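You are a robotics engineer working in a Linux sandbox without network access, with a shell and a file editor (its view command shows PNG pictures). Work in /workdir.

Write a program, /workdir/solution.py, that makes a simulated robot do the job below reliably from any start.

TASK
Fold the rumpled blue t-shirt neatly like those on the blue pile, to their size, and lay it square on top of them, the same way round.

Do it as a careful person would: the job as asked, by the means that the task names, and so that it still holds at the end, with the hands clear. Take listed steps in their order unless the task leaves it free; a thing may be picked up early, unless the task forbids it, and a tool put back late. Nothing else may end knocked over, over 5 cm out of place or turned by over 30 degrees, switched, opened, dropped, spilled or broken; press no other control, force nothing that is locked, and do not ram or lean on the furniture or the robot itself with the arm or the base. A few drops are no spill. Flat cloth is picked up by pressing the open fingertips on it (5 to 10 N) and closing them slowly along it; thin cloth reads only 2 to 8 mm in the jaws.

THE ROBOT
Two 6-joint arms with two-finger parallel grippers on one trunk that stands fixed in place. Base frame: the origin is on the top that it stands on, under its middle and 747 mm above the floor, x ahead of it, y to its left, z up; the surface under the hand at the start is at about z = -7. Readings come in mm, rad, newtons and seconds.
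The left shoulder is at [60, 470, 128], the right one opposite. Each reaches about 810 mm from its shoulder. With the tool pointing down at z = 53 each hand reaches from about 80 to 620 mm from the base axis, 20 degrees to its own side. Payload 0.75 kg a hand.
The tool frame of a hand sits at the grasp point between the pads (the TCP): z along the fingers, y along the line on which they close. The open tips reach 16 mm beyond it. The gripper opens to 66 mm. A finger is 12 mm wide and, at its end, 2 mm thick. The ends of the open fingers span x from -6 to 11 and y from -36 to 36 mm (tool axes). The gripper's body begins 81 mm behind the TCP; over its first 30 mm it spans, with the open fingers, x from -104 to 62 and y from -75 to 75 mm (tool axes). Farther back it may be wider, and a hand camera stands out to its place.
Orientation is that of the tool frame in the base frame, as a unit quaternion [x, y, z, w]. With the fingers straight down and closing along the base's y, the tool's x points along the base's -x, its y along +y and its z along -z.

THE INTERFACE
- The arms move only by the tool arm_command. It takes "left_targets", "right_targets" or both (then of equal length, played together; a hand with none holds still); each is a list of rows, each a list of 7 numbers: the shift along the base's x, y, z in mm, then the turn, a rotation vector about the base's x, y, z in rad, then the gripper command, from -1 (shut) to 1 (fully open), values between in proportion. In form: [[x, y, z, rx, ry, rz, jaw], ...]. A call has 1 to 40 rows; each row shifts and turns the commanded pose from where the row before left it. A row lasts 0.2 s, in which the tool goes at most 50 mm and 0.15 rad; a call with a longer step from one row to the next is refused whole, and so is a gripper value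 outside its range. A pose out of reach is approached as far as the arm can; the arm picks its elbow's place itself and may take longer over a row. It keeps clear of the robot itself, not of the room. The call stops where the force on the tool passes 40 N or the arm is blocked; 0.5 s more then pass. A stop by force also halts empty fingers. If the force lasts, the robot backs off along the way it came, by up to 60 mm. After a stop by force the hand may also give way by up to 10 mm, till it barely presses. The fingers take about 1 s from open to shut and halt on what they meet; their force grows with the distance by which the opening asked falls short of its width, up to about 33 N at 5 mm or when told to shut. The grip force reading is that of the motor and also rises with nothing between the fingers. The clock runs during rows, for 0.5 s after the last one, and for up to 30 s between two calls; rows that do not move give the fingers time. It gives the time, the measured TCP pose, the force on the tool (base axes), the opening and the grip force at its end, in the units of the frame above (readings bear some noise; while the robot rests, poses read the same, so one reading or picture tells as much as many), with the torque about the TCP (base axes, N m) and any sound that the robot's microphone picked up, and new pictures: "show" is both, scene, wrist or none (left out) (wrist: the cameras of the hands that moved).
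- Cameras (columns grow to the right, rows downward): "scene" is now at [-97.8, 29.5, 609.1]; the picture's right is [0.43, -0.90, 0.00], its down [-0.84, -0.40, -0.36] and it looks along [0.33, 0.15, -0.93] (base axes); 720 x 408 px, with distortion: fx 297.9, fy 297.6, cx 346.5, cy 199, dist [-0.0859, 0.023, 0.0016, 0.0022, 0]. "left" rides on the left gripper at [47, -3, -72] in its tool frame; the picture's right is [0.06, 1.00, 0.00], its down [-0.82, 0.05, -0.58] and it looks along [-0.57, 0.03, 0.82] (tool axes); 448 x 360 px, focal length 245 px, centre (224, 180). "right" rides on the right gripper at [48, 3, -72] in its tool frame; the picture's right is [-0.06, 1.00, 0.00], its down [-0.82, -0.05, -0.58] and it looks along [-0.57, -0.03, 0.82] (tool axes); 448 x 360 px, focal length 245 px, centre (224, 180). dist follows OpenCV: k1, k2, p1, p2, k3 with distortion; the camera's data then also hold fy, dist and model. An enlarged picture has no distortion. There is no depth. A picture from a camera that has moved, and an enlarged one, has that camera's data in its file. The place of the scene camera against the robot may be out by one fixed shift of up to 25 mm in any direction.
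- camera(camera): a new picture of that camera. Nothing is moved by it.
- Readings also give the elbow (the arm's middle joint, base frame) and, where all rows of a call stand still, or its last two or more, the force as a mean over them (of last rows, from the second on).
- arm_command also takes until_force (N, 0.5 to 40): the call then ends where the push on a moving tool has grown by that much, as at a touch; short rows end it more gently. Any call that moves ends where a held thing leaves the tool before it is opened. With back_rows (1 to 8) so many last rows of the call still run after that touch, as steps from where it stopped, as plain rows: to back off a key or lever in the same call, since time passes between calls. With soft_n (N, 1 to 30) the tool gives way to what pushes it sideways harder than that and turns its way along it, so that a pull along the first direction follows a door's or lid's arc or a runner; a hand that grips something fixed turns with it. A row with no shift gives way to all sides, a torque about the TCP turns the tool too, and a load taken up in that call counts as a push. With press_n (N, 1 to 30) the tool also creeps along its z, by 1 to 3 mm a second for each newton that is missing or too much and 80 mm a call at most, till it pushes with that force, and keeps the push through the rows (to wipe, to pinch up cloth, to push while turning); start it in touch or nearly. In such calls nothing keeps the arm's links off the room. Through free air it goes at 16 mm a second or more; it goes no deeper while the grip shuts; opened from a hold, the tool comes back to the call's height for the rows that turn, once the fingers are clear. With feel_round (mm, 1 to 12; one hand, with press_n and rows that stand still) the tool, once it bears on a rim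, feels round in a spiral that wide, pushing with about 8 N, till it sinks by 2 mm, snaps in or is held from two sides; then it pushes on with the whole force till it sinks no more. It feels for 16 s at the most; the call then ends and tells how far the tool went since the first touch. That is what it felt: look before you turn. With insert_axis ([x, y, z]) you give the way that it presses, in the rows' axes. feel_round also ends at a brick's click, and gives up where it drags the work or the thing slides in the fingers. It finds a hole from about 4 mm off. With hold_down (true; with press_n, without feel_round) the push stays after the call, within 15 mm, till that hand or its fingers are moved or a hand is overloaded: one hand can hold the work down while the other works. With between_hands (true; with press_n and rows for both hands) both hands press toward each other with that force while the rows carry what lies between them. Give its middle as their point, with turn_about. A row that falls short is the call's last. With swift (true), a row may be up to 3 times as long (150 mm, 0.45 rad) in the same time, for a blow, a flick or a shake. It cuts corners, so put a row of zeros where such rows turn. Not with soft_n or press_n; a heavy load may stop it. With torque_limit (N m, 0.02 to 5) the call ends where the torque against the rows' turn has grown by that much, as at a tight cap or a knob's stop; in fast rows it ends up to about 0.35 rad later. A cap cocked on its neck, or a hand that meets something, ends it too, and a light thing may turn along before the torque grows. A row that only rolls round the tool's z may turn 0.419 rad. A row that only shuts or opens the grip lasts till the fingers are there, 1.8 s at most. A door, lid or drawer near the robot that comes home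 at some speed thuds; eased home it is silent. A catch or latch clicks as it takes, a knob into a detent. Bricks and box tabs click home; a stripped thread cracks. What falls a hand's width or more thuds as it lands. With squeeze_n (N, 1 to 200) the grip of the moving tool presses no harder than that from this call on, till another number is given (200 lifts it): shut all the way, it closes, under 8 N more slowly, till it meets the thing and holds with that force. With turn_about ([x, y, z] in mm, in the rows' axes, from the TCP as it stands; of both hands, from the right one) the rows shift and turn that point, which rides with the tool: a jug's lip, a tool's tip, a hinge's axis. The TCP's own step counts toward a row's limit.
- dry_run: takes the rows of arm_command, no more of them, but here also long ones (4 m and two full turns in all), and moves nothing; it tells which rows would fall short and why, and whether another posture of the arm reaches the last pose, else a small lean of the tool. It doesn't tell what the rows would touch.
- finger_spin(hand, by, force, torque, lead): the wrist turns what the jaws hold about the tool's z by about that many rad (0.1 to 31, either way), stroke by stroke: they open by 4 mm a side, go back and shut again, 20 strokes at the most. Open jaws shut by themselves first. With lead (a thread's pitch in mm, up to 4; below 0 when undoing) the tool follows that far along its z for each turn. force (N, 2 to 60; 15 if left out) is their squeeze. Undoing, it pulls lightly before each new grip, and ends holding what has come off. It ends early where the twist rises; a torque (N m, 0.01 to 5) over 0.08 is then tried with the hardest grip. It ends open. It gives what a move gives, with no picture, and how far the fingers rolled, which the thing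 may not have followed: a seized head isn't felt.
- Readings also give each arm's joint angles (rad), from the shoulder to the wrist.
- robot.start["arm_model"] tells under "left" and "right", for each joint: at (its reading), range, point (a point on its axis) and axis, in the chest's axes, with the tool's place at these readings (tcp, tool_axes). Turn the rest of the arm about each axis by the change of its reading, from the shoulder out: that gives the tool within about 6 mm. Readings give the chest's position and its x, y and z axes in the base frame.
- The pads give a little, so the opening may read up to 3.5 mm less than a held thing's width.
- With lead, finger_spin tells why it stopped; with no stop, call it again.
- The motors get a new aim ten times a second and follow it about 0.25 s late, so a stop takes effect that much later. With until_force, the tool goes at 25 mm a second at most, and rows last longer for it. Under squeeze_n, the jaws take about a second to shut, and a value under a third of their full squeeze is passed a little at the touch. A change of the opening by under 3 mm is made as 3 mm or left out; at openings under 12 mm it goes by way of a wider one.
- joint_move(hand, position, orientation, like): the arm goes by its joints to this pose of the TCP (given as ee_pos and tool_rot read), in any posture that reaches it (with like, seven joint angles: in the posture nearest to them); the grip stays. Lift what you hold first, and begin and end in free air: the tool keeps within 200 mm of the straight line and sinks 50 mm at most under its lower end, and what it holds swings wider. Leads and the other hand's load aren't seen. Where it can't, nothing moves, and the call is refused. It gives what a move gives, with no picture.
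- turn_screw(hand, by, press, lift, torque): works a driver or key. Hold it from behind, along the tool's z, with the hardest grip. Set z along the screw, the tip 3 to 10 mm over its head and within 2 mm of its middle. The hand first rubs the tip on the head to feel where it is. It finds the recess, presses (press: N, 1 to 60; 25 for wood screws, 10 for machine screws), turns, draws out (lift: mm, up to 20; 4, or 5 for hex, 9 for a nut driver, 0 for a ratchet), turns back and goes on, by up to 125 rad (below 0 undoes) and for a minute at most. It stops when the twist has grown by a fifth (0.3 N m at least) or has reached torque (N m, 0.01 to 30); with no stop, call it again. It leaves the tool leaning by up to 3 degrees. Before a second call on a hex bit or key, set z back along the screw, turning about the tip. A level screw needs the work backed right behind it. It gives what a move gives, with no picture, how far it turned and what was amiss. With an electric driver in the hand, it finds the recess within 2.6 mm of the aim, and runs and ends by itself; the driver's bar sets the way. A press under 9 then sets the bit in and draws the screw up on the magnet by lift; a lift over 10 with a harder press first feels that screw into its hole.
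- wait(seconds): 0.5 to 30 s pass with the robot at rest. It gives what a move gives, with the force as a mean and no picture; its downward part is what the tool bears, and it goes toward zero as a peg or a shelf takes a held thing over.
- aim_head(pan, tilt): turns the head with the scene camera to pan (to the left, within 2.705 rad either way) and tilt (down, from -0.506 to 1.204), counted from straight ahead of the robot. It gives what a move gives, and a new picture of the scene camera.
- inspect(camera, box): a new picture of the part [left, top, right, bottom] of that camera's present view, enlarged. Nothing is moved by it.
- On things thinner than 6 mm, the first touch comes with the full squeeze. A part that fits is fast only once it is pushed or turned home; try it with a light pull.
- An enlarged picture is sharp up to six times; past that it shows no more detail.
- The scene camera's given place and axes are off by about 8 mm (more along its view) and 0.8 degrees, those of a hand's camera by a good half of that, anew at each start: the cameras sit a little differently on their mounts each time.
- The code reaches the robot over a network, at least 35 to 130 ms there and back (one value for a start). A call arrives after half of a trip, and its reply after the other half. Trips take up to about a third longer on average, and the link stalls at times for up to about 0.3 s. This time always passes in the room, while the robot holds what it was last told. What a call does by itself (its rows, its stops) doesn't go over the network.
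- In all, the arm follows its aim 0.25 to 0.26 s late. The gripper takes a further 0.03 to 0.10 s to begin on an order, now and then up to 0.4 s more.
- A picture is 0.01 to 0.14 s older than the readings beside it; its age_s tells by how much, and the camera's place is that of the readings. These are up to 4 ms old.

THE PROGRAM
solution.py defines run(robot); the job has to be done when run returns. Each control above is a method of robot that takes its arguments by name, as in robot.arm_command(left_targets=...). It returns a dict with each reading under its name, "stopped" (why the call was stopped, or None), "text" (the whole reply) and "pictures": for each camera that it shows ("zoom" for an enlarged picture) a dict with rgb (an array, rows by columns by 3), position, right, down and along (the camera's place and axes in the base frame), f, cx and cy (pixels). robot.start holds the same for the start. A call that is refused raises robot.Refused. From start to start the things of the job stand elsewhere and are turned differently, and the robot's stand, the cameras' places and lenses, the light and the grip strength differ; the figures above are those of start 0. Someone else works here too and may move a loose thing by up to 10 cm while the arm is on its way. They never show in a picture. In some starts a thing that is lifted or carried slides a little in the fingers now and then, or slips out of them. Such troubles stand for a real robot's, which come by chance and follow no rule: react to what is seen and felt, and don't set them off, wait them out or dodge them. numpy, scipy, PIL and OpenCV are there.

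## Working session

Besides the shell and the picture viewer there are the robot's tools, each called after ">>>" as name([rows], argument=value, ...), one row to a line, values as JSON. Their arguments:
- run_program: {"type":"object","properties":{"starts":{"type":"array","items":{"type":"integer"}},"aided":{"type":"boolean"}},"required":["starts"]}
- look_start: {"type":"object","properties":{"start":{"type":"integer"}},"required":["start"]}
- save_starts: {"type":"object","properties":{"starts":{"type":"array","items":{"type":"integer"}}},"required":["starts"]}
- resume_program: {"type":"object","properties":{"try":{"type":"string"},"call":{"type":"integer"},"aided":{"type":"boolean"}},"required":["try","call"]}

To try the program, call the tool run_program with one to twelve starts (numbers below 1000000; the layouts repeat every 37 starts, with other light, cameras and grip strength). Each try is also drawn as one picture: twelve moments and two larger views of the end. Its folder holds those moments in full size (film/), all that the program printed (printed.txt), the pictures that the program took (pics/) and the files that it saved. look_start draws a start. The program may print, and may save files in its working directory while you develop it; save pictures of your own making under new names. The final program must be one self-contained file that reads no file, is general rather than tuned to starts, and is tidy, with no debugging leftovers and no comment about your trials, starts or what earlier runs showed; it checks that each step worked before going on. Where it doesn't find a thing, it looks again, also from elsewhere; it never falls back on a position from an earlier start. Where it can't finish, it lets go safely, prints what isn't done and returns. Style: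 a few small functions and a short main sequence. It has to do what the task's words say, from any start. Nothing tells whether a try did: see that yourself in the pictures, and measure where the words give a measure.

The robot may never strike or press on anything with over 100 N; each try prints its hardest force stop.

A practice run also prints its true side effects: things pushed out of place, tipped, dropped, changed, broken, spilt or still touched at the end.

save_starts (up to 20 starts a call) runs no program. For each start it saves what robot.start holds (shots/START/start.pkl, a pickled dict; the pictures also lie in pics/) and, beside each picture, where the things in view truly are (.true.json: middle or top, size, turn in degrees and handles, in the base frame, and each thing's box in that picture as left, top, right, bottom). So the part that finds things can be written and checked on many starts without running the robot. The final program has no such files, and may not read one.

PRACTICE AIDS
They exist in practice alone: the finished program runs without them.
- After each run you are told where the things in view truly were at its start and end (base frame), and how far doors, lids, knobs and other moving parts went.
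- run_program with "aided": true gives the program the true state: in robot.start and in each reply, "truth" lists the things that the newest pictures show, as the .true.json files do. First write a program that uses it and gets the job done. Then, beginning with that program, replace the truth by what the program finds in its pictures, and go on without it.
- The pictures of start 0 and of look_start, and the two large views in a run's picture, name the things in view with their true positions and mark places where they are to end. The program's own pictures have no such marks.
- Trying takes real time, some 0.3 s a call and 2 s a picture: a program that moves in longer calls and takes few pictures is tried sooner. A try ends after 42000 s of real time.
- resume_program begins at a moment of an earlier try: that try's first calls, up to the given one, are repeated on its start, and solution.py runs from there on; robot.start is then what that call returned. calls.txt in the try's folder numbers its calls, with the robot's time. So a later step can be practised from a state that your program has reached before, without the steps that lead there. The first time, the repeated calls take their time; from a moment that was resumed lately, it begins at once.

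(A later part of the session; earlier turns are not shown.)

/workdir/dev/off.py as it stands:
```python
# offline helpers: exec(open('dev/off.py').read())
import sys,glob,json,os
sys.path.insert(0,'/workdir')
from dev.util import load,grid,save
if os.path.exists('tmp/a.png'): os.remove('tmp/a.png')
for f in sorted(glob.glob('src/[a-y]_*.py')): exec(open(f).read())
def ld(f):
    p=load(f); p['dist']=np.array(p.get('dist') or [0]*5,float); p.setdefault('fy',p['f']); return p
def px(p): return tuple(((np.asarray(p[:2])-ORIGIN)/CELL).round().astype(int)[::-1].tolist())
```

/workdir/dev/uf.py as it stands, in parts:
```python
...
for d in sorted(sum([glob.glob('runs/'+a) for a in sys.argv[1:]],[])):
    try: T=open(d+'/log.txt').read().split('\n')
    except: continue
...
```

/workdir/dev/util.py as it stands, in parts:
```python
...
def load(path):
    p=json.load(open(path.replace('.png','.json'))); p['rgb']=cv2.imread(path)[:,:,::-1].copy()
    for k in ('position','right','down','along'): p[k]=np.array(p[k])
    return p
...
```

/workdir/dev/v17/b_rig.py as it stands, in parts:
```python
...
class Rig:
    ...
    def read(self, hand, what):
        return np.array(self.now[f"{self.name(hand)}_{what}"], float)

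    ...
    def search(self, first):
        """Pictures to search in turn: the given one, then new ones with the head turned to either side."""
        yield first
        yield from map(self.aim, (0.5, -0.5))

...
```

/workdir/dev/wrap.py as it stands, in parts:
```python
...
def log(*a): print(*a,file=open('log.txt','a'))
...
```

```bash
cd /workdir && grep -n -B4 -A2 "force" runs/06[45]_*/log.txt | sed 's/ T\[\[.*//' | sed 's/runs\///; s/\/log.txt//' | cut -c1-230 | head -70
```

```text
064_start190-117-TRUEP c [-44, 3] corners [[-120, -91], [61, -66], [51, 95], [-123, 96]] neck [49, 10] mid/top 17.0 54.0 open 0.23
064_start190-118-stack.align.settle #116 t253.0 r2380  |l [163,300,83] h-172 t32 F[11,-30,2] g9.0 |r [175,182,80] h-172 t45 F[-1,33,-6] g7.8 
064_start190-119-OFFSET [-28.  -3.   2.] emblem 0.78 [-33.  -8.] out 0.0
064_start190-120-TRUEP c [-23, -2] corners [[-93, -100], [81, -76], [77, 89], [-110, 85]] neck [70, 12] mid/top 18.0 50.0 open 0.25
064_start190:121:stack.align.settle #118 t254.6 r2414 stopped in row 2 (right hand): the force on the tool passed its limit at 40 N (t |l [159,295,87] h-170 t34 F[10,-13,4] g8.2 |r [163,184,86] h-171 t46 F[-2,6,-1] g7.4 
064_start190-122-stack.align.settle #119 t255.7 r2436  |l [150,299,86] h-172 t33 F[-3,-15,-1] g8.3 |r [161,183,81] h-173 t45 F[1,26,-2] g7.7 
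064_start190-123-OFFSET [-16.  -3.   2.] emblem 0.79 [-19. -10.] out 0.0
--
064_start195-74-open_out.pinch.shift #80 t142.0 r1363  |r [274,-252,58] h102 t7 F[0,0,-6] g14.1 
064_start195-75-pinch.press.settle #81 t143.4 r1384  |r [277,-249,22] h102 t1 F[3,2,2] g65.9 
064_start195-76-press.touch.grip #82 t145.0 r1406  |r [278,-248,8] h102 t2 F[1,0,5] g65.9 
064_start195-77-press.touch.grip #83 t146.6 r1426  |r [278,-248,-2] h102 t2 F[-1,-1,31] g65.9 
064_start195:78:open_out.pinch.grip #84 t147.4 r1436 stopped in row 1 (right hand): the force on the tool passed its limit at 53 N (t |r [280,-248,-2] h102 t2 F[-2,-3,0] g57.7 
064_start195-79-open_out.pinch.shift #85 t148.4 r1449  |r [272,-249,63] h102 t0 F[1,0,-6] g14.1 
064_start195-80-SETBACK the fingers did not catch the cloth
--
064_start197-97-pinch.press.settle #103 t212.9 r1978  |r [187,-55,14] h123 t3 F[1,2,7] g40.3 
064_start197-98-press.touch.grip #104 t214.4 r2003  |r [187,-54,12] h123 t4 F[1,3,10] g40.1 
064_start197-99-take_tip.pinch.grip #105 t215.6 r2025  |r [190,-53,12] h123 t4 F[2,6,11] g5.1 
064_start197-100-take_tip.pinch.shift #106 t216.3 r2039  |r [187,-62,23] h123 t2 F[0,-1,-4] g4.9 
064_start197:101:open_out.lay_out.move #107 t219.8 r2083 stopped in row 13 (left hand): the force on the tool passed its limit at 40 N (t |l [215,98,294] h-97 t3 F[-6,5,-8] g1.4 |r [180,-152,304] h91 t2 F[2,7,4] g4.8 
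064_start197:102:open_out.lay_out.move #108 t221.4 r2102 stopped in row 5 (left hand): the force on the tool passed its limit at 40 N (th |l [104,141,304] h-97 t1 F[-2,6,-2] g0.0 |r [66,-163,296] h85 t0 F[0,-8,-8] g4.8 
064_start197-103-SETBACK the shirt slipped out of the fingers
--
065_start246-112-change_hold.release.move #123 t222.0 r1614  |r [451,-306,79] h90 t2 F[11,4,2] g26.5 
065_start246-113-pinch.press.move #125 t226.4 r1637  |r [279,-275,62] h-33 t1 F[1,-1,4] g40.6 
065_start246-114-pinch.press.settle #126 t227.8 r1645  |r [279,-274,8] h-34 t3 F[1,1,4] g40.6 
065_start246-115-press.touch.grip #127 t229.4 r1656  |r [279,-274,-2] h-34 t3 F[-1,-2,29] g41.5 
065_start246:116:take_tip.pinch.grip #128 t230.4 r1666 stopped in row 1 (left hand): the force on the tool passed its limit at 51 N (th |r [278,-276,-2] h-34 t3 F[-1,-1,2] g28.6 
065_start246-117-take_tip.pinch.shift #129 t231.4 r1674  |r [274,-279,64] h-34 t2 F[0,0,-6] g14.4 
065_start246-118-pinch.press.settle #130 t232.8 r1682  |r [288,-264,22] h-33 t14 F[1,1,4] g48.4 
--
065_start252-84-change_hold.release.move #93 t168.4 r1273  |r [448,-350,72] h89 t1 F[13,3,0] g26.4 
065_start252-85-pinch.press.move #95 t170.9 r1293  |r [276,-273,54] h124 t6 F[1,0,5] g40.4 
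065_start252-86-pinch.press.settle #96 t172.3 r1306  |r [273,-273,0] h124 t3 F[1,1,5] g40.4 
065_start252-87-press.touch.grip #97 t173.9 r1322  |r [274,-272,-9] h124 t3 F[-2,-2,31] g42.1 
065_start252:88:take_tip.pinch.grip #98 t174.8 r1332 stopped in row 1 (right hand): the force on the tool passed its limit at 55 N (t |r [272,-273,-8] h124 t3 F[3,2,1] g35.4 
065_start252-89-take_tip.pinch.shift #99 t175.8 r1343  |r [268,-276,57] h124 t1 F[1,-1,-6] g13.7 
065_start252-90-pinch.press.settle #100 t177.3 r1358  |r [285,-264,15] h123 t14 F[1,0,5] g47.6 
--
065_start252-151-change_hold.release.move #167 t301.5 r2430  |r [448,-353,73] h89 t2 F[12,3,0] g25.6 
065_start252-152-pinch.press.move #169 t303.7 r2444  |r [281,-323,53] h118 t5 F[1,0,5] g39.6 
065_start252-153-pinch.press.settle #170 t305.2 r2452  |r [277,-321,-1] h119 t3 F[1,1,5] g39.6 
065_start252-154-press.touch.grip #171 t306.8 r2463  |r [278,-320,-8] h119 t3 F[-3,-3,24] g40.7 
065_start252:155:take_tip.pinch.grip #172 t307.6 r2472 stopped in row 1 (right hand): the force on the tool passed its limit at 51 N (t |r [277,-321,-8] h119 t3 F[-2,-1,0] g38.0 
065_start252-156-take_tip.pinch.shift #173 t308.7 r2480  |r [272,-322,59] h119 t1 F[0,0,-6] g14.3 
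065_start252-157-pinch.press.settle #174 t310.3 r2491  |r [290,-315,13] h119 t14 F[1,0,5] g48.4 
--
065_start258-58-open_out.release.move #64 t114.5 r849  |l [436,181,84] h-91 t2 F[12,-9,1] g25.9 |r [428,-315,82] h89 t2 F[10,5,-1] g26.5 
065_start258-59-pinch.press.move #65 t117.2 r853  |l [190,55,65] h-73 t3 F[0,-2,4] g47.0 |r [266,-285,62] h99 t3 F[1,0,4] g47.5 
065_start258-60-pinch.press.settle #66 t118.6 r854  |l [188,59,6] h-73 t1 F[0,-3,4] g47.0 |r [267,-285,7] h99 t0 F[0,1,3] g47.5 
065_start258-61-press.touch.grip #67 t120.2 r865  |l [189,57,-1] h-73 t1 F[0,-1,15] g46.7 |r [268,-285,-3] h99 t0 F[-3,-2,30] g48.3 
065_start258:62:open_out.pinch.grip #68 t121.0 r873 stopped in row 1 (right hand): the force on the tool passed its limit at 63 N (t |l [192,58,-1] h-73 t1 F[0,5,0] g17.6 |r [259,-287,-4] h99 t2 F[-8,-3,9] g1.6 
065_start258-63-open_out.pinch.shift #69 t122.0 r884  |r [262,-287,62] h99 t2 F[0,1,-6] g14.3 
065_start258-64-pinch.press.settle #70 t123.4 r900  |r [271,-277,23] h99 t5 F[0,0,5] g55.9 
065_start258-65-press.touch.grip #71 t125.0 r918  |r [271,-278,7] h99 t5 F[1,0,5] g55.9 
065_start258-66-press.touch.grip #72 t126.6 r936  |r [271,-277,-1] h99 t5 F[-3,-4,31] g56.7 
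065_start258:67:open_out.pinch.grip #73 t127.4 r946 stopped in row 1 (right hand): the force on the tool passed its limit at 66 N (t |r [269,-278,-1] h99 t5 F[0,0,1] g53.7 
065_start258-68-open_out.pinch.shift #74 t128.6 r959  |r [268,-281,67] h99 t4 F[1,1,-6] g13.8 
065_start258-69-pinch.press.settle #75 t130.0 r973  |r [271,-266,19] h99 t3 F[-6,-5,1] g56.4 
--
065_start258-168-change_hold.trail.move #182 t337.8 r2669  |l [322,24,307] h-72 t28 F[-8,11,-10] g2.7 
065_start258-169-pinch.press.move #185 t342.2 r2691  |r [164,-173,50] h154 t4 F[0,0,5] g39.7 
065_start258-170-pinch.press.settle #186 t343.4 r2697  |r [164,-172,9] h154 t3 F[0,1,4] g39.7 
065_start258-171-press.touch.grip #187 t345.0 r2705  |r [165,-170,-2] h154 t3 F[0,-4,31] g40.8 
065_start258:172:take_tip.pinch.grip #188 t345.8 r2710 stopped in row 1 (right hand): the force on the tool passed its limit at 53 N (t |r [163,-172,-2] h154 t3 F[0,-2,2] g31.3 
065_start258-173-take_tip.pinch.shift #189 t346.9 r2716  |r [163,-176,62] h154 t1 F[0,2,-6] g13.8 
065_start258-174-pinch.press.settle #190 t348.3 r2723  |r [171,-162,25] h154 t14 F[1,0,4] g47.8 
--
065_start258-190-change_hold.release.move #206 t375.6 r2887  |r [427,-315,84] h88 t2 F[10,4,0] g26.5 
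```

```bash
cd /workdir && cat > dev/pf.py <<'E'
import sys,glob,re,numpy as np
rows=[]
for d in sorted(sum([glob.glob('runs/'+a) for a in sys.argv[1:]],[])):
    try: T=open(d+'/log.txt').read().split('\n')
    except: continue
    for i,l in enumerate(T):
        if 'pinch.grip #' in l and 'touch' in T[i-1]:
            P=lambda l:{m[0]:(eval(m[1]),int(m[2]),int(m[3]),eval(m[4]),float(m[5])) for m in re.findall(r'\|(\w) (\[.*?\]) h(\S+) t(\d+) F(\[.*?\]) g([\d.]+)',l)}
            a,b=P(T[i-1]),P(l)
            for h in b:
                p=np.array(a[h][0][:2])-[60,470 if h=='l' else -470]
                rad=abs((a[h][1]+90-np.degrees(np.arctan2(p[1],p[0]))+90)%180-90)
                rows.append((np.hypot(*p),rad,a[h][3][2],b[h][3][2],b[h][4],'passed' in l,a[h][2]))
R=np.array(rows)
for lo,hi in ((0,220),(220,260),(260,290),(290,320),(320,360),(360,420),(420,500),(500,700)):
    for a,b in((0,45),(45,91)):
        s=R[(R[:,0]>=lo)&(R[:,0]<hi)&(R[:,1]>=a)&(R[:,1]<b)]
        if len(s): print(lo,hi,'radial' if a==0 else 'tang',len(s),'before',np.percentile(s[:,2],[10,50,90,100]).round(),'after',np.percentile(s[:,3],[10,50,90,100]).round(),'stops',int(s[:,5].sum()),'miss',int((s[:,4]<.15).sum()))
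for lo,hi in((0,8),(8,12),(12,16),(16,20),(20,24),(24,28),(28,50)):
    s=R[(R[:,2]>=lo)&(R[:,2]<hi)]; print(lo,hi,len(s),'stops',int(s[:,5].sum()),'miss',int((s[:,4]<.15).sum()))
E
python3 dev/pf.py '059_*' '06*'; grep -h "passed its limit" runs/0[456]*/log.txt | sed 's/ #.*limit at / /; s/ N.*//' | sort | uniq -c | sort -k3 -n | tail -25
```

```text
0 220 radial 39 before [ 9. 13. 18. 22.] after [10. 12. 16. 18.] stops 0 miss 0
0 220 tang 55 before [12. 14. 20. 26.] after [ 8. 13. 17. 22.] stops 0 miss 2
220 260 radial 6 before [ 6. 19. 20. 20.] after [ 1. 10. 14. 15.] stops 1 miss 0
220 260 tang 60 before [11. 19. 28. 38.] after [11. 18. 27. 31.] stops 0 miss 0
260 290 radial 9 before [12. 20. 30. 31.] after [ 1. 13. 19. 21.] stops 3 miss 0
260 290 tang 9 before [12. 16. 22. 27.] after [ 8. 14. 23. 24.] stops 0 miss 0
290 320 radial 21 before [15. 20. 31. 34.] after [ 1. 14. 20. 21.] stops 5 miss 3
290 320 tang 17 before [14. 17. 20. 22.] after [12. 18. 21. 23.] stops 0 miss 0
320 360 radial 13 before [14. 16. 22. 24.] after [ 6. 14. 18. 19.] stops 0 miss 1
320 360 tang 21 before [15. 17. 20. 28.] after [12. 17. 21. 22.] stops 0 miss 1
360 420 radial 20 before [12. 16. 20. 24.] after [10. 14. 17. 18.] stops 0 miss 0
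360 420 tang 117 before [11. 15. 19. 23.] after [ 9. 14. 17. 20.] stops 0 miss 3
420 500 radial 58 before [11. 12. 19. 21.] after [10. 13. 14. 17.] stops 0 miss 1
420 500 tang 181 before [10. 12. 18. 23.] after [ 8. 12. 16. 18.] stops 1 miss 5
500 700 radial 131 before [10. 11. 15. 19.] after [10. 12. 14. 15.] stops 0 miss 2
500 700 tang 109 before [10. 12. 16. 18.] after [ 6. 11. 14. 16.] stops 0 miss 6
0 8 5 stops 0 miss 0
8 12 265 stops 0 miss 4
12 16 298 stops 1 miss 8
16 20 209 stops 0 miss 9
20 24 60 stops 1 miss 2
24 28 14 stops 1 miss 0
28 50 19 stops 7 miss 1
      1 stack.align.settle 40
      1 stack.lay.move 40
      3 open_out.lay_out.move 40
      2 take_tip.pinch.grip 51
      1 open_out.pinch.grip 53
      1 take_tip.pinch.grip 53
      2 take_tip.pinch.grip 55
      1 take_tip.pinch.grip 56
      1 take_tip.pinch.grip 57
      1 take_tip.pinch.grip 60
      1 take_tip.pinch.grip 62
      1 open_out.pinch.grip 63
      1 open_out.pinch.grip 66
      1 take_tip.pinch.grip 66
```

```bash
cd /workdir && python3 dev/brief.py '065_*' | cut -c1-420; grep -h FULL runs/065_start248/log.txt | cut -c1-900; cat dev/peeks.py; python3 dev/peeks.py 150 -5,-4,-3,-2,-1 065_start238 065_start245 065_start241 065_start248 065_start236
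```

```text
065:236 E456 .97x .85x .92x .97F .94T .95T .94 [169 420 0.92] [171 213 0.9] [[-8,-7],[-4,-12]]n18 PM209 tidy.stroke.shift [-3 -1 0 1] [[0,-4],[3,5]]n36 [[0,-4],[3,5]]n36 [ 5 -2 0] emblem 1.09 [8 3] out 80.0 c [3,24] neck [111,36] mid/top 15.0 41.0 #212 t415 DONE;
065:238 E404 .97F .96T .97T .98 [164 426 0.9] [164 216 0.91] [[-11,1],[-23,-30]]n44 [[-5,1],[-16,-10]]n68 [[-3,2],[-12,-2]]n77 [[-3,2],[-12,-2]]n77 [ 2 2 -16] emblem 0.5 [-7 5] out 0.0 c [-5,-6] neck [83,77] mid/top 16.0 47.0 #147 t287 SETBACK the folded shirt is creased;
065:241 E336 .93F .94T .95T .97 [174 424 0.9] [182 218 0.89] PM126 stack.let_go.shift [ -6 -22 0 6] [[0,-4],[-5,26]]n37 [ 5 1 18] emblem 0.91 [ 0 12] out 1180.0 c [-11,13] neck [91,37] mid/top 14.0 39.0 #138 t269 SETBACK an arm did not get to its place;
065:245 E364 .95F .96T .96T .97 [173 424 0.92] [177 214 0.9] [[-12,8],[-11,7]]n27 [[-12,8],[-10,7]]n28 [[-12,8],[-10,7]]n28 [-7 9 -2] emblem 0.79 [-5 9] out 0.0 c [-6,15] neck [78,28] mid/top 15.0 41.0 #140 t272 SETBACK the folded shirt is creased;
065:246 ME612 .81x .95x .97x .93x STOP#128 stopped in row 1 (left hand): .8x .98x .95x #199 t366 SETBACK an arm did not get to its place;
065:248 E416 .98F .96T .95T .96 [174 424 0.87] PM92 fold_half.move [-1 -3 0 -1] [179 225 0.89] [[-4,-13],[-4,-32]]n-18 [[4,-10],[6,-8]]n10 [[6,1],[5,-7]]n10 [[6,1],[5,-7]]n10 [11 1 -6] emblem 0.9 [10 -2] out 0.0 c [-2,2] neck [110,10] mid/top 13.0 36.0 #154 t301 DONE;
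065:249 ME620 PM31 open_out.lay_out.move [ 1 6 0 -2] .97T .97T .98T .97 [168 424 0.93] [174 219 0.89] [[-12,15],[-15,28]]n40 [[-6,15],[-6,7]]n9 [[-8,-11],[-11,3]]n10 [[-10,-7],[-12,5]]n10 [[-10,-7],[-12,5]]n10 [-5 -5 0] emblem 0.99 [-7 3] out 0.0 c [-21,-7] neck [88,10] mid/top 14.0 36.0 #162 t311 DONE;
065:251 E468 .98x .97x PM78 change_hold.trail.move [-2 -6 0 -2] .95x .97F .94T .95T .96 [165 417 0.91] [170 212 0.9] [[-11,-21],[-7,-14]]n10 [[1,-18],[3,-1]]n28 [[-3,-4],[-1,0]]n27 [[-3,-5],[-1,1]]n27 [ 2 -3 2] emblem 1.0 [ 4 -0] out 16.0 c [4,2] neck [108,27] mid/top 15.0 37.0 #221 t433 DONE;
065:252 E460 .86x .9x PM79 change_hold.trail.move [-1 -6 0 -3] .94x STOP#98 stopped in row 1 (right hand): .76x .94x .92x STOP#172 stopped in row 1 (right hand): .99F #203 t372 SETBACK the shirt does not lie open;
065:254 STOP#1 stopped in row 14 (left hand): #2 t5 SETBACK an arm did not get to its place; #6 t8 SETBACK an arm did not get to its place; #10 t11 SETBACK an arm did not get to its place; #14 t14 SETBACK an arm did not get to its place;
065:255 E356 .97F .96T .97T .98 [178 427 0.9] [182 222 0.89] [[-13,1],[-15,0]]n15 [[-7,2],[-5,1]]n19 [[-7,2],[-5,1]]n19 [-2 3 -4] emblem 1.0 [-0 4] out 0.0 c [-13,10] neck [98,19] mid/top 13.0 37.0 #144 t279 DONE;
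065:258 E428 .97x .96T STOP#68 stopped in row 1 (right hand): STOP#73 stopped in row 1 (right hand): PM80 open_out.lay_out.move [ -8 -6 0 -12] .87x .96x .87x .98x STOP#188 stopped in row 1 (right hand): .92x STOP#211 stopped in row 1 (right hand): #217 t389 SETBACK the shirt does not lie open;
FULL {'name': 'rumpled blue t-shirt', 'centre': [188.0, 186.0, 70.0], 'corners': [[92.0, 278.0, 75.0], [85.0, 87.0, 61.0], [265.0, 88.0, 67.0], [288.0, 261.0, 74.0]], 'top_z': 93.0, 'own_corners': [[94.0, 173.0, 72.0], [116.0, 245.0, 64.0], [163.0, 147.0, 80.0], [159.0, 219.0, 66.0]], 'lies_open': 0.28, 'neck': [76.0, 180.0, 59.0]}
# usage: peeks.py px cols which run...
exec(open('dev/off.py').read())
n=int(sys.argv[1]); o=[]
for k in eval(sys.argv[3]+','):
    for d in sorted(sum([glob.glob('runs/'+x) for x in sys.argv[4:]],[])):
        fs=sorted(glob.glob(d+'/v*_wp.png'))
        if len(fs)>k and fs:
            im=np.ascontiguousarray((255*(cv2.resize(cv2.imread(fs[k])[...,::-1],(n,n))/255)**.75).astype(np.uint8)); cv2.putText(im,d[5:].replace('_start',':'),(3,12),0,.4,(255,255,0),1); o.append(im)
save('tmp/a.png',grid(o,int(sys.argv[2])))Traceback (most recent call last):
  File "/workdir/dev/peeks.py", line 4, in <module>
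    for k in eval(sys.argv[3]+','):
             ~~~~^^^^^^^^^^^^^^^^^
  File "<string>", line 1
    065_start238,
       ^
SyntaxError: invalid decimal literal
```

View /workdir/tmp/a.png

```text
The path /workdir/tmp/a.png does not exist. Please provide a valid path.
```

```bash
cd /workdir && python3 dev/peeks.py 170 8 0,-1 '065_*'
```

```text
(no output)
```

View /workdir/tmp/a.png

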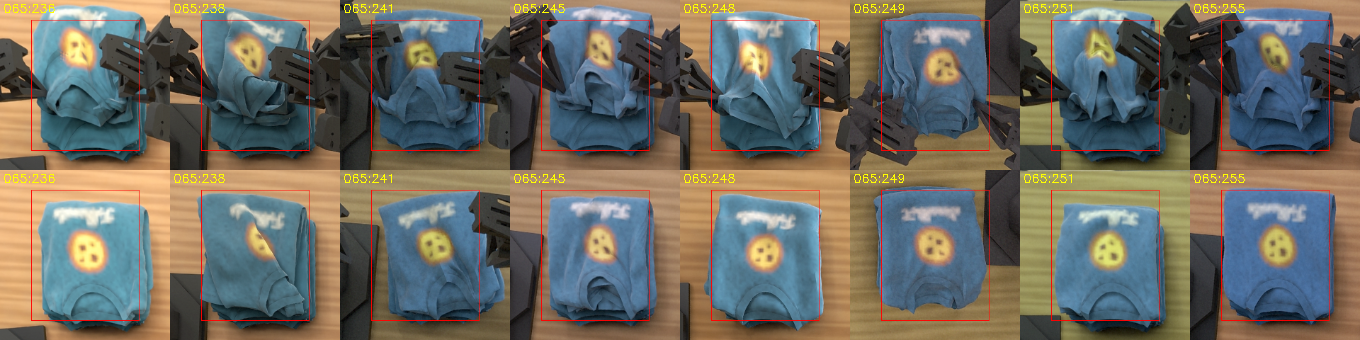

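```bash
cd /workdir && cat > dev/cmp.py <<'E'
import sys,glob,re,numpy as np
for d in sorted(sum([glob.glob('runs/'+a) for a in sys.argv[1:]],[])):
    try: T=open(d+'/log.txt').read()
    except: continue
    if 'TRUEP' not in T: continue
    o=re.findall(r'OFFSET (.*) out',T)[-1]; t=re.findall(r'TRUEP (.*) mid/top (.*) open',T)[-1]; s=re.search(r'survey (\S+) .*pile (.*) table',T)
    f=re.findall(r'size (\d+ \d+)',T)[-1]
    print(d[5:].replace('_start',':'),s[1][0],s[2],'|',f,'|',o.replace('emblem',''),'|',t[0].replace(' ',''),t[1],'DONE' in T)
E
python3 dev/cmp.py '064_*' '065_*'; python3 - <<'E'
import json
for t in json.load(open('/workdir/shots/254/pics/000_scene.true.json')): print(t)
E
```

```text
064:186 1 [256. 282.] -178.7 190 230 51.3 | 176 230 | [ 5.  3. -4.]  0.93 [4. 3.] | c[-8,14]corners[[-102,-81],[98,-82],[98,105],[-103,103]]neck[94,28] 13.0 36.0 True
064:187 1 [185. 234.] 178.5 187 228 54.6 | 170 215 | [-6. -9. -6.]  0.0 False | c[-3,1]corners[[-86,-94],[106,-51],[91,93],[-97,81]]neck[68,35] 14.0 52.0 False
064:188 1 [240. 219.] -179.0 192 229 51.7 | 171 228 | [16.  6. -4.]  0.89 [17.  4.] | c[1,4]corners[[76,-88],[125,79],[-66,101],[-107,-72]]neck[109,10] 15.0 41.0 True
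064:189 - [134. 195.] 3.8 190 231 53.2 | 190 226 | [15. -0.  0.]  0.95 [10. -3.] | c[-8,-14]corners[[-97,82],[94,74],[84,-114],[-104,-82]]neck[99,-1] 14.0 37.0 True
064:190 1 [204. 245.] -175.8 189 225 57.6 | 174 210 | [-10.  -6.   6.]  0.95 [-6. -1.] | c[-3,5]corners[[-77,-104],[90,-71],[85,109],[-98,82]]neck[95,33] 13.0 36.0 True
064:192 - [118. 221.] 5.7 191 231 55.3 | 185 219 | [-5.  2.  4.]  0.95 [-4.  4.] | c[-19,6]corners[[75,90],[85,-71],[-92,-98],[-115,90]]neck[85,7] 15.0 39.0 True
064:193 1 [176. 162.] -172.9 191 228 56.7 | 174 220 | [ 5.  7. -4.]  1.02 [9. 5.] | c[-3,6]corners[[85,-91],[111,89],[-79,104],[-113,-68]]neck[105,9] 14.0 38.0 True
064:196 1 [206. 158.] -177.8 191 228 53.7 | 171 232 | [13.  0. -2.]  0.92 [10.  4.] | c[-3,14]corners[[-103,-82],[91,-65],[107,107],[-97,90]]neck[91,21] 15.0 40.0 True
064:198 1 [172. 248.] -176.8 189 227 57.0 | 172 215 | [-0.  9.  0.]  0.97 [3. 5.] | c[-6,2]corners[[80,-87],[106,85],[-88,98],[-103,-76]]neck[100,28] 15.0 37.0 True
065:236 1 [258. 244.] 175.2 189 229 51.9 | 171 213 | [ 5. -2.  0.]  1.09 [8. 3.] | c[3,24]corners[[-89,-63],[96,-62],[105,99],[-84,106]]neck[111,36] 15.0 41.0 True
065:238 1 [174. 241.] -177.9 189 229 53.5 | 164 216 | [  2.   2. -16.]  0.5 [-7.  5.] | c[-5,-6]corners[[-90,-93],[75,-98],[99,87],[-90,86]]neck[83,77] 16.0 47.0 False
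065:241 1 [ 94. 237.] -175.6 192 236 52.1 | 182 218 | [ 5.  1. 18.]  0.91 [ 0. 12.] | c[-11,13]corners[[-97,-95],[92,-61],[73,110],[-109,91]]neck[91,37] 14.0 39.0 False
065:245 1 [113. 226.] -172.5 191 233 52.7 | 177 214 | [-7.  9. -2.]  0.79 [-5.  9.] | c[-6,15]corners[[-95,-74],[85,-68],[86,103],[-93,97]]neck[78,28] 15.0 41.0 False
065:248 1 [187. 191.] -178.3 190 229 56.4 | 179 225 | [11.  1. -6.]  0.9 [10. -2.] | c[-2,2]corners[[96,-88],[99,103],[-81,99],[-101,-75]]neck[110,10] 13.0 36.0 True
065:249 - [121. 239.] 0.0 186 226 59.5 | 174 219 | [-5. -5.  0.]  0.99 [-7.  3.] | c[-21,-7]corners[[80,71],[78,-93],[-100,-105],[-114,73]]neck[88,10] 14.0 36.0 True
065:251 1 [242. 239.] -180.0 186 224 58.6 | 170 212 | [ 2. -3.  2.]  1.0 [ 4. -0.] | c[4,2]corners[[100,-85],[123,76],[-84,85],[-88,-77]]neck[108,27] 15.0 37.0 True
065:255 1 [115. 233.] -174.8 193 235 51.1 | 182 222 | [-2.  3. -4.]  1.0 [-0.  4.] | c[-13,10]corners[[79,-79],[100,97],[-103,103],[-113,-83]]neck[98,19] 13.0 37.0 True
time_s
things
```

```bash
cd /workdir && for s in 245 238; do grep -A40 "let_go.grip" runs/065_start$s/log.txt | sed 's/ T\[\[.*//; s/ r[0-9]* / /' | grep -v "TRUEP\|stroke.move\|OFFSET\|FULL" | cut -c1-170 | head -24; done; python3 dev/peeks.py 170 6 2,3,4,5 065_start238 065_start245 064_start187
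```

```text
stack.let_go.grip #120 t240.6  |l [49,289,76] h-174 t54 F[1,-3,3] g31.6 |r [73,157,78] h-173 t42 F[-1,-3,1] g32.0 
stack.let_go.shift #121 t242.0  |l [43,320,94] h-174 t54 F[6,-6,-2] g31.6 |r [78,127,89] h-173 t40 F[1,13,-3] g32.0 
stack.let_go.shift #122 t242.7  |l [40,324,135] h-174 t55 F[-2,-1,-6] g31.6 |r [79,125,129] h-173 t40 F[0,-2,-5] g32.0 
tidy.stroke.settle #124 t246.1  |l [62,257,83] h-173 t40 F[-2,-2,4] g11.6 |r [71,171,88] h-172 t41 F[0,3,5] g12.0 
stroke.touch.grip #125 t247.7  |l [62,258,79] h-173 t40 F[1,0,6] g11.6 |r [71,172,86] h-172 t41 F[0,3,5] g12.0 
stroke.touch.grip #126 t249.2  |l [62,258,76] h-173 t40 F[2,0,5] g11.6 |r [71,172,83] h-172 t41 F[0,4,4] g12.0 
stack.tidy.stroke #127 t250.6  |l [59,282,71] h-173 t40 F[3,-8,-2] g11.6 |r [71,160,68] h-172 t41 F[0,15,5] g11.2 
tidy.stroke.shift #128 t251.6  |l [57,285,136] h-172 t41 F[-1,-2,-6] g11.6 |r [71,157,117] h-173 t39 F[0,-2,-5] g12.0 
TOP [[-12, 8], [-11, 7]] ['is creased']
tidy.stroke.settle #132 t256.4  |l [46,262,80] h-173 t50 F[0,-2,3] g11.6 |r [57,151,82] h-172 t35 F[-2,-9,0] g12.0 
stroke.touch.grip #133 t258.0  |l [45,262,77] h-173 t50 F[1,-2,5] g11.6 |r [58,154,75] h-172 t36 F[1,4,4] g12.0 
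stroke.touch.grip #134 t259.6  |l [45,262,75] h-172 t50 F[2,0,5] g11.6 |r [58,154,70] h-172 t36 F[0,4,4] g12.0 
stroke.touch.grip #135 t261.2  |l [45,263,74] h-173 t50 F[1,-1,6] g11.6 |r [58,154,69] h-172 t36 F[1,3,5] g12.0 
stack.tidy.stroke #136 t262.5  |l [37,283,69] h-172 t50 F[4,-6,-3] g11.6 |r [57,154,65] h-172 t36 F[3,9,6] g12.0 
tidy.stroke.shift #137 t263.5  |l [33,285,135] h-172 t51 F[-1,-1,-6] g11.6 |r [55,151,104] h-173 t34 F[-1,-2,-5] g12.0 
TOP [[-12, 8], [-10, 7]] ['is creased']
stack.park.move #140 t271.6  |l [297,474,242] h-46 t20 F[-6,-3,-5] g11.6 |r [298,-480,261] h46 t2 F[-6,1,-8] g12.0 
TOP [[-12, 8], [-10, 7]] ['is creased']
SETBACK the folded shirt is creased
stack.let_go.grip #119 t246.7  |l [130,306,78] h-178 t32 F[-4,0,0] g31.8 |r [135,175,78] h-177 t45 F[2,14,-3] g32.1 
stack.let_go.shift #120 t248.0  |l [126,338,94] h-178 t32 F[2,-2,-6] g31.8 |r [135,145,112] h-178 t45 F[2,14,-2] g32.1 
stack.let_go.shift #121 t249.0  |l [127,337,135] h-178 t32 F[3,0,-6] g31.8 |r [138,143,150] h-178 t44 F[0,0,-5] g32.1 
tidy.stroke.settle #123 t252.3  |l [126,277,86] h-179 t35 F[0,4,6] g11.7 |r [129,189,90] h-177 t41 F[1,2,4] g12.0 
stroke.touch.grip #124 t253.9  |l [127,277,83] h-179 t35 F[1,2,6] g11.7 |r [129,189,81] h-178 t40 F[1,3,4] g12.0 
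stroke.touch.grip #125 t255.4  |l [127,277,81] h-179 t35 F[0,3,8] g11.7 |r [129,189,73] h-178 t41 F[1,2,4] g12.0 
stroke.touch.grip #126 t257.0  |l [126,277,80] h-179 t35 F[0,0,6] g11.7 |r [129,189,70] h-178 t41 F[0,3,4] g12.0 
stack.tidy.stroke #127 t258.4  |l [127,300,76] h-178 t35 F[7,-6,1] g11.4 |r [127,179,63] h-178 t41 F[2,15,6] g10.8 
tidy.stroke.shift #128 t259.3  |l [124,303,140] h-178 t35 F[1,-1,-6] g11.7 |r [127,174,104] h-178 t38 F[0,0,-6] g12.0 
TOP [[-11, 1], [-23, -30]] ['is turned', 'is off the pile']
tidy.stroke.settle #132 t263.9  |l [121,314,82] h-177 t31 F[-1,1,6] g11.7 |r [125,205,86] h-178 t41 F[1,3,4] g12.0 
stroke.touch.grip #133 t265.4  |l [121,314,79] h-177 t31 F[0,1,5] g11.7 |r [125,205,77] h-178 t40 F[0,3,4] g12.0 
stroke.touch.grip #134 t267.0  |l [120,314,77] h-178 t31 F[0,1,5] g11.7 |r [125,206,76] h-178 t41 F[0,1,5] g11.7 
stack.tidy.stroke #135 t268.4  |l [103,308,73] h-177 t31 F[9,-4,2] g11.7 |r [113,175,64] h-178 t40 F[3,16,4] g11.1 
tidy.stroke.shift #136 t269.3  |l [100,309,138] h-177 t32 F[1,-2,-5] g11.7 |r [109,171,112] h-178 t38 F[0,0,-5] g12.0 
TOP [[-5, 1], [-16, -10]] ['is creased']
tidy.stroke.settle #140 t273.7  |l [122,303,84] h-178 t33 F[0,2,6] g11.7 |r [129,195,84] h-178 t40 F[0,-2,4] g12.0 
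stroke.touch.grip #141 t275.3  |l [123,304,81] h-178 t32 F[0,2,5] g11.7 |r [129,195,76] h-178 t40 F[0,-2,4] g12.0 
stroke.touch.grip #142 t276.8  |l [122,304,78] h-178 t32 F[-1,2,6] g11.7 |r [129,196,73] h-178 t41 F[1,3,4] g11.7 
stack.tidy.stroke #143 t278.2  |l [111,299,73] h-178 t32 F[8,-3,1] g12.0 |r [123,184,67] h-178 t40 F[4,14,6] g11.1 
tidy.stroke.shift #144 t279.1  |l [109,301,139] h-177 t33 F[1,-3,-6] g11.7 |r [118,182,107] h-178 t37 F[0,0,-4] g12.0 
TOP [[-3, 2], [-12, -2]] ['is creased']
stack.park.move #147 t286.9  |l [300,478,239] h-46 t20 F[-7,-2,-4] g11.7 |r [299,-484,261] h45 t2 F[-6,0,-6] g12.0 
TOP [[-3, 2], [-12, -2]] ['is creased']
```

View /workdir/tmp/a.png

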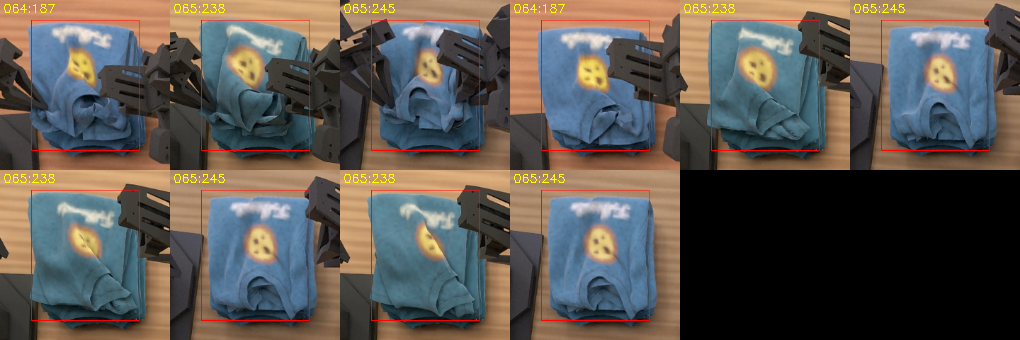

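```bash
cd /workdir && grep -B6 -A40 "let_go.grip" runs/065_start241/log.txt | sed 's/ T\[\[.*//; s/ r[0-9]* / /' | grep -v "TRUEP\|OFFSET\|FULL" | cut -c1-170 | head -34; cat dev/fake.py | head -60
```

```text
stack.align.settle #122 t249.8  |l [52,299,77] h-176 t58 F[-1,-16,0] g8.1 |r [62,172,79] h-175 t42 F[-2,8,0] g7.5 
stack.align.settle #124 t251.3  |l [50,296,79] h-176 t58 F[6,-19,2] g8.1 |r [60,170,78] h-175 t42 F[-2,8,2] g7.5 
stack.let_go.grip #125 t252.5  |l [45,308,76] h-178 t58 F[1,-2,2] g31.9 |r [60,166,72] h-174 t41 F[-1,1,3] g31.3 
stack.let_go.shift #126 t253.8  |l [42,333,93] h-178 t59 F[6,-10,-5] g31.3 |r [63,132,75] h-175 t39 F[2,13,-3] g31.6 
PILE MOVED 126 stack.let_go.shift [ -6. -22.   0.   6.]
stack.let_go.shift #127 t254.8  |l [37,341,135] h-178 t59 F[0,-1,-7] g31.9 |r [64,130,116] h-175 t38 F[0,1,-6] g31.6 
tidy.stroke.move #128 t256.8  |l [46,271,130] h-176 t32 F[4,-5,3] g11.9 |r [52,180,151] h-174 t42 F[2,-14,-2] g11.6 
tidy.stroke.settle #129 t258.4  |l [45,273,82] h-176 t45 F[1,-2,4] g11.9 |r [51,185,87] h-175 t41 F[1,2,4] g11.6 
stroke.touch.grip #130 t260.0  |l [43,273,79] h-176 t45 F[1,-1,5] g11.9 |r [51,185,81] h-175 t41 F[1,2,4] g11.6 
stroke.touch.grip #131 t261.6  |l [44,274,76] h-176 t45 F[0,1,5] g11.9 |r [51,185,79] h-175 t41 F[0,1,5] g11.6 
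stack.tidy.stroke #132 t262.9  |l [42,297,72] h-175 t45 F[5,-8,-3] g11.9 |r [50,176,73] h-175 t41 F[0,15,6] g10.4 
tidy.stroke.shift #133 t263.9  |l [40,300,138] h-175 t46 F[0,-2,-6] g11.9 |r [50,171,112] h-175 t38 F[0,1,-5] g11.6 
tidy.stroke.move #134 t265.4  |l [45,325,137] h-176 t20 F[1,0,-4] g11.9 |r [63,108,150] h-176 t43 F[0,13,-1] g11.6 
TOP [[0, -4], [-5, 26]] ['sticks out', 'is turned', 'is off the pile']
tidy.stroke.move #136 t267.1  |l [32,281,134] h-175 t25 F[0,-6,4] g11.9 |r [53,118,159] h-175 t39 F[-1,-11,-2] g11.6 
tidy.stroke.settle #137 t268.0  |l [30,278,130] h-176 t26 F[-2,4,5] g11.9 |r [53,118,158] h-175 t39 F[0,-9,-2] g11.6 
SHORT 137 6 ["the arm would meet the robot's body; short by 14.0"]
tidy.stroke.settle #138 t268.8  |l [29,276,121] h-176 t26 F[0,3,6] g11.9 |r [53,118,157] h-175 t38 F[0,-11,-1] g11.6 
SHORT 138 6 ["the arm would meet the robot's body; short by 13.0"]
SETBACK an arm did not get to its place
# kinematic smoke test of the motion code: python3 dev/fake.py [pilex piley collar E]
exec(open('dev/off.py').read())
import pickle
a=[float(v) for v in sys.argv[1:5] if v!='-q'] or [176,163,186,420]
POSES=[]
class Fake:
    def __init__(s):
        s.start={'time':0,'stopped':None}
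        for h in HANDS: s.start.update({h+'_ee_pos':np.array([300,480*OUT[h],240.]),h+'_tool_rot':[0,1,0,0],h+'_finger_gap':40,h+'_force':[0,0,20]})
        s.n=dict(s.start)
    def arm_command(s,**k):
        out=[]
        for h in HANDS:
            rows=k.get(h+'_targets') or []
            for r in rows:
                assert length(r[:3])<=50 and length(r[3:6])<=.15,r
                s.n[h+'_ee_pos']=s.n[h+'_ee_pos']+r[:3]; s.n[h+'_tool_rot']=(Rotation.from_rotvec(r[3:6])*Rotation.from_quat(s.n[h+'_tool_rot'])).as_quat(); s.n[h+'_finger_gap']=max(33*(r[6]+1),5)
            n=len(rows) or 0
        return dict(s.n)
rig=Rig(Fake()); rig.edge=(a[3],0.0)
P=Pile.__new__(Pile); P.__dict__=dict(top=58,middle=np.array(a[:2]),width=189,length=229,collar=wrap(a[2]),side=a[1]-100,shadow=GRID[...,0]>1e9); rig.pile=P
Pile.offset=lambda *k:np.array([-12.,-8,2])
Pile.view=lambda *k:None
TS=[[[0,3],[2,14]],[[0,3],[2,14]],[[0,18],[2,4]],[[0,3],[-19,4]],[[0,3],[2,4]],[[0,3],[2,4]]]
Pile.top_shirt=lambda *k:(np.array(TS.pop(0)),[])
Pile=lambda *k:P
_poses=Rig.poses
def poses(s,stage):
    r=_poses(s,stage); POSES.append(r); t=[]
    for h,(p,q) in r.items():
        z=q.apply([0,0,1]); o=s.options(h,*stage[h]); i=np.argmin((o[0]*q.inv()).magnitude())
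        e=(q*DOWN.inv()).as_euler('ZXY',degrees=True)
        t.append(f"{h[0]} {p.round().astype(int).tolist()} h{e[0]:.0f} r{e[1]:.0f} p{-e[2]:.0f} c{o[1][i]:.0f}")
    if '-q' not in sys.argv: print('  ',' | '.join(t))
    return r
Rig.poses=poses
def poly(pts):
    m=np.zeros(CELLS,np.uint8); cv2.fillPoly(m,[np.int32([px(p) for p in pts])],1); return m>0
M=[]
Folded.sighted=lambda s,rig,g:np.array(g)
wr=peek=lambda *a:0
def shirt_view(rig,*k): return None,(M.pop(0) if len(M)>1 else M[0])
X=min(a[3]-18,372); Y=min(a[1]-95-55,70)+20
def rect(x0,x1,y0,y1): return poly([[x0,y0],[x1,y0],[x1,y1],[x0,y1]])
M[:]=[poly([[X-95+min(u,95),Y-v] for u,v in RIM]),rect(X-170,X,Y-418,Y)]
print('fold_side'); S=fold_side(rig)
F=min(P.side-30,70); BITE=30
M[:]=[rect(X-177,X-7,F-220,F)]
print('fold_half'); p=fold_half(rig,S)
print('stack'); stack(rig,p)
print('lay'); rig.opening={L:0,R:0}
for sp,hg in ((370,CORNERED),): lay_out(rig,sp,hg)
take_tip=lambda *a:0; print('trail'); trail(rig,L)
rig.opening[L]=0; print('clear'); rig.clear(); print('ok')
```

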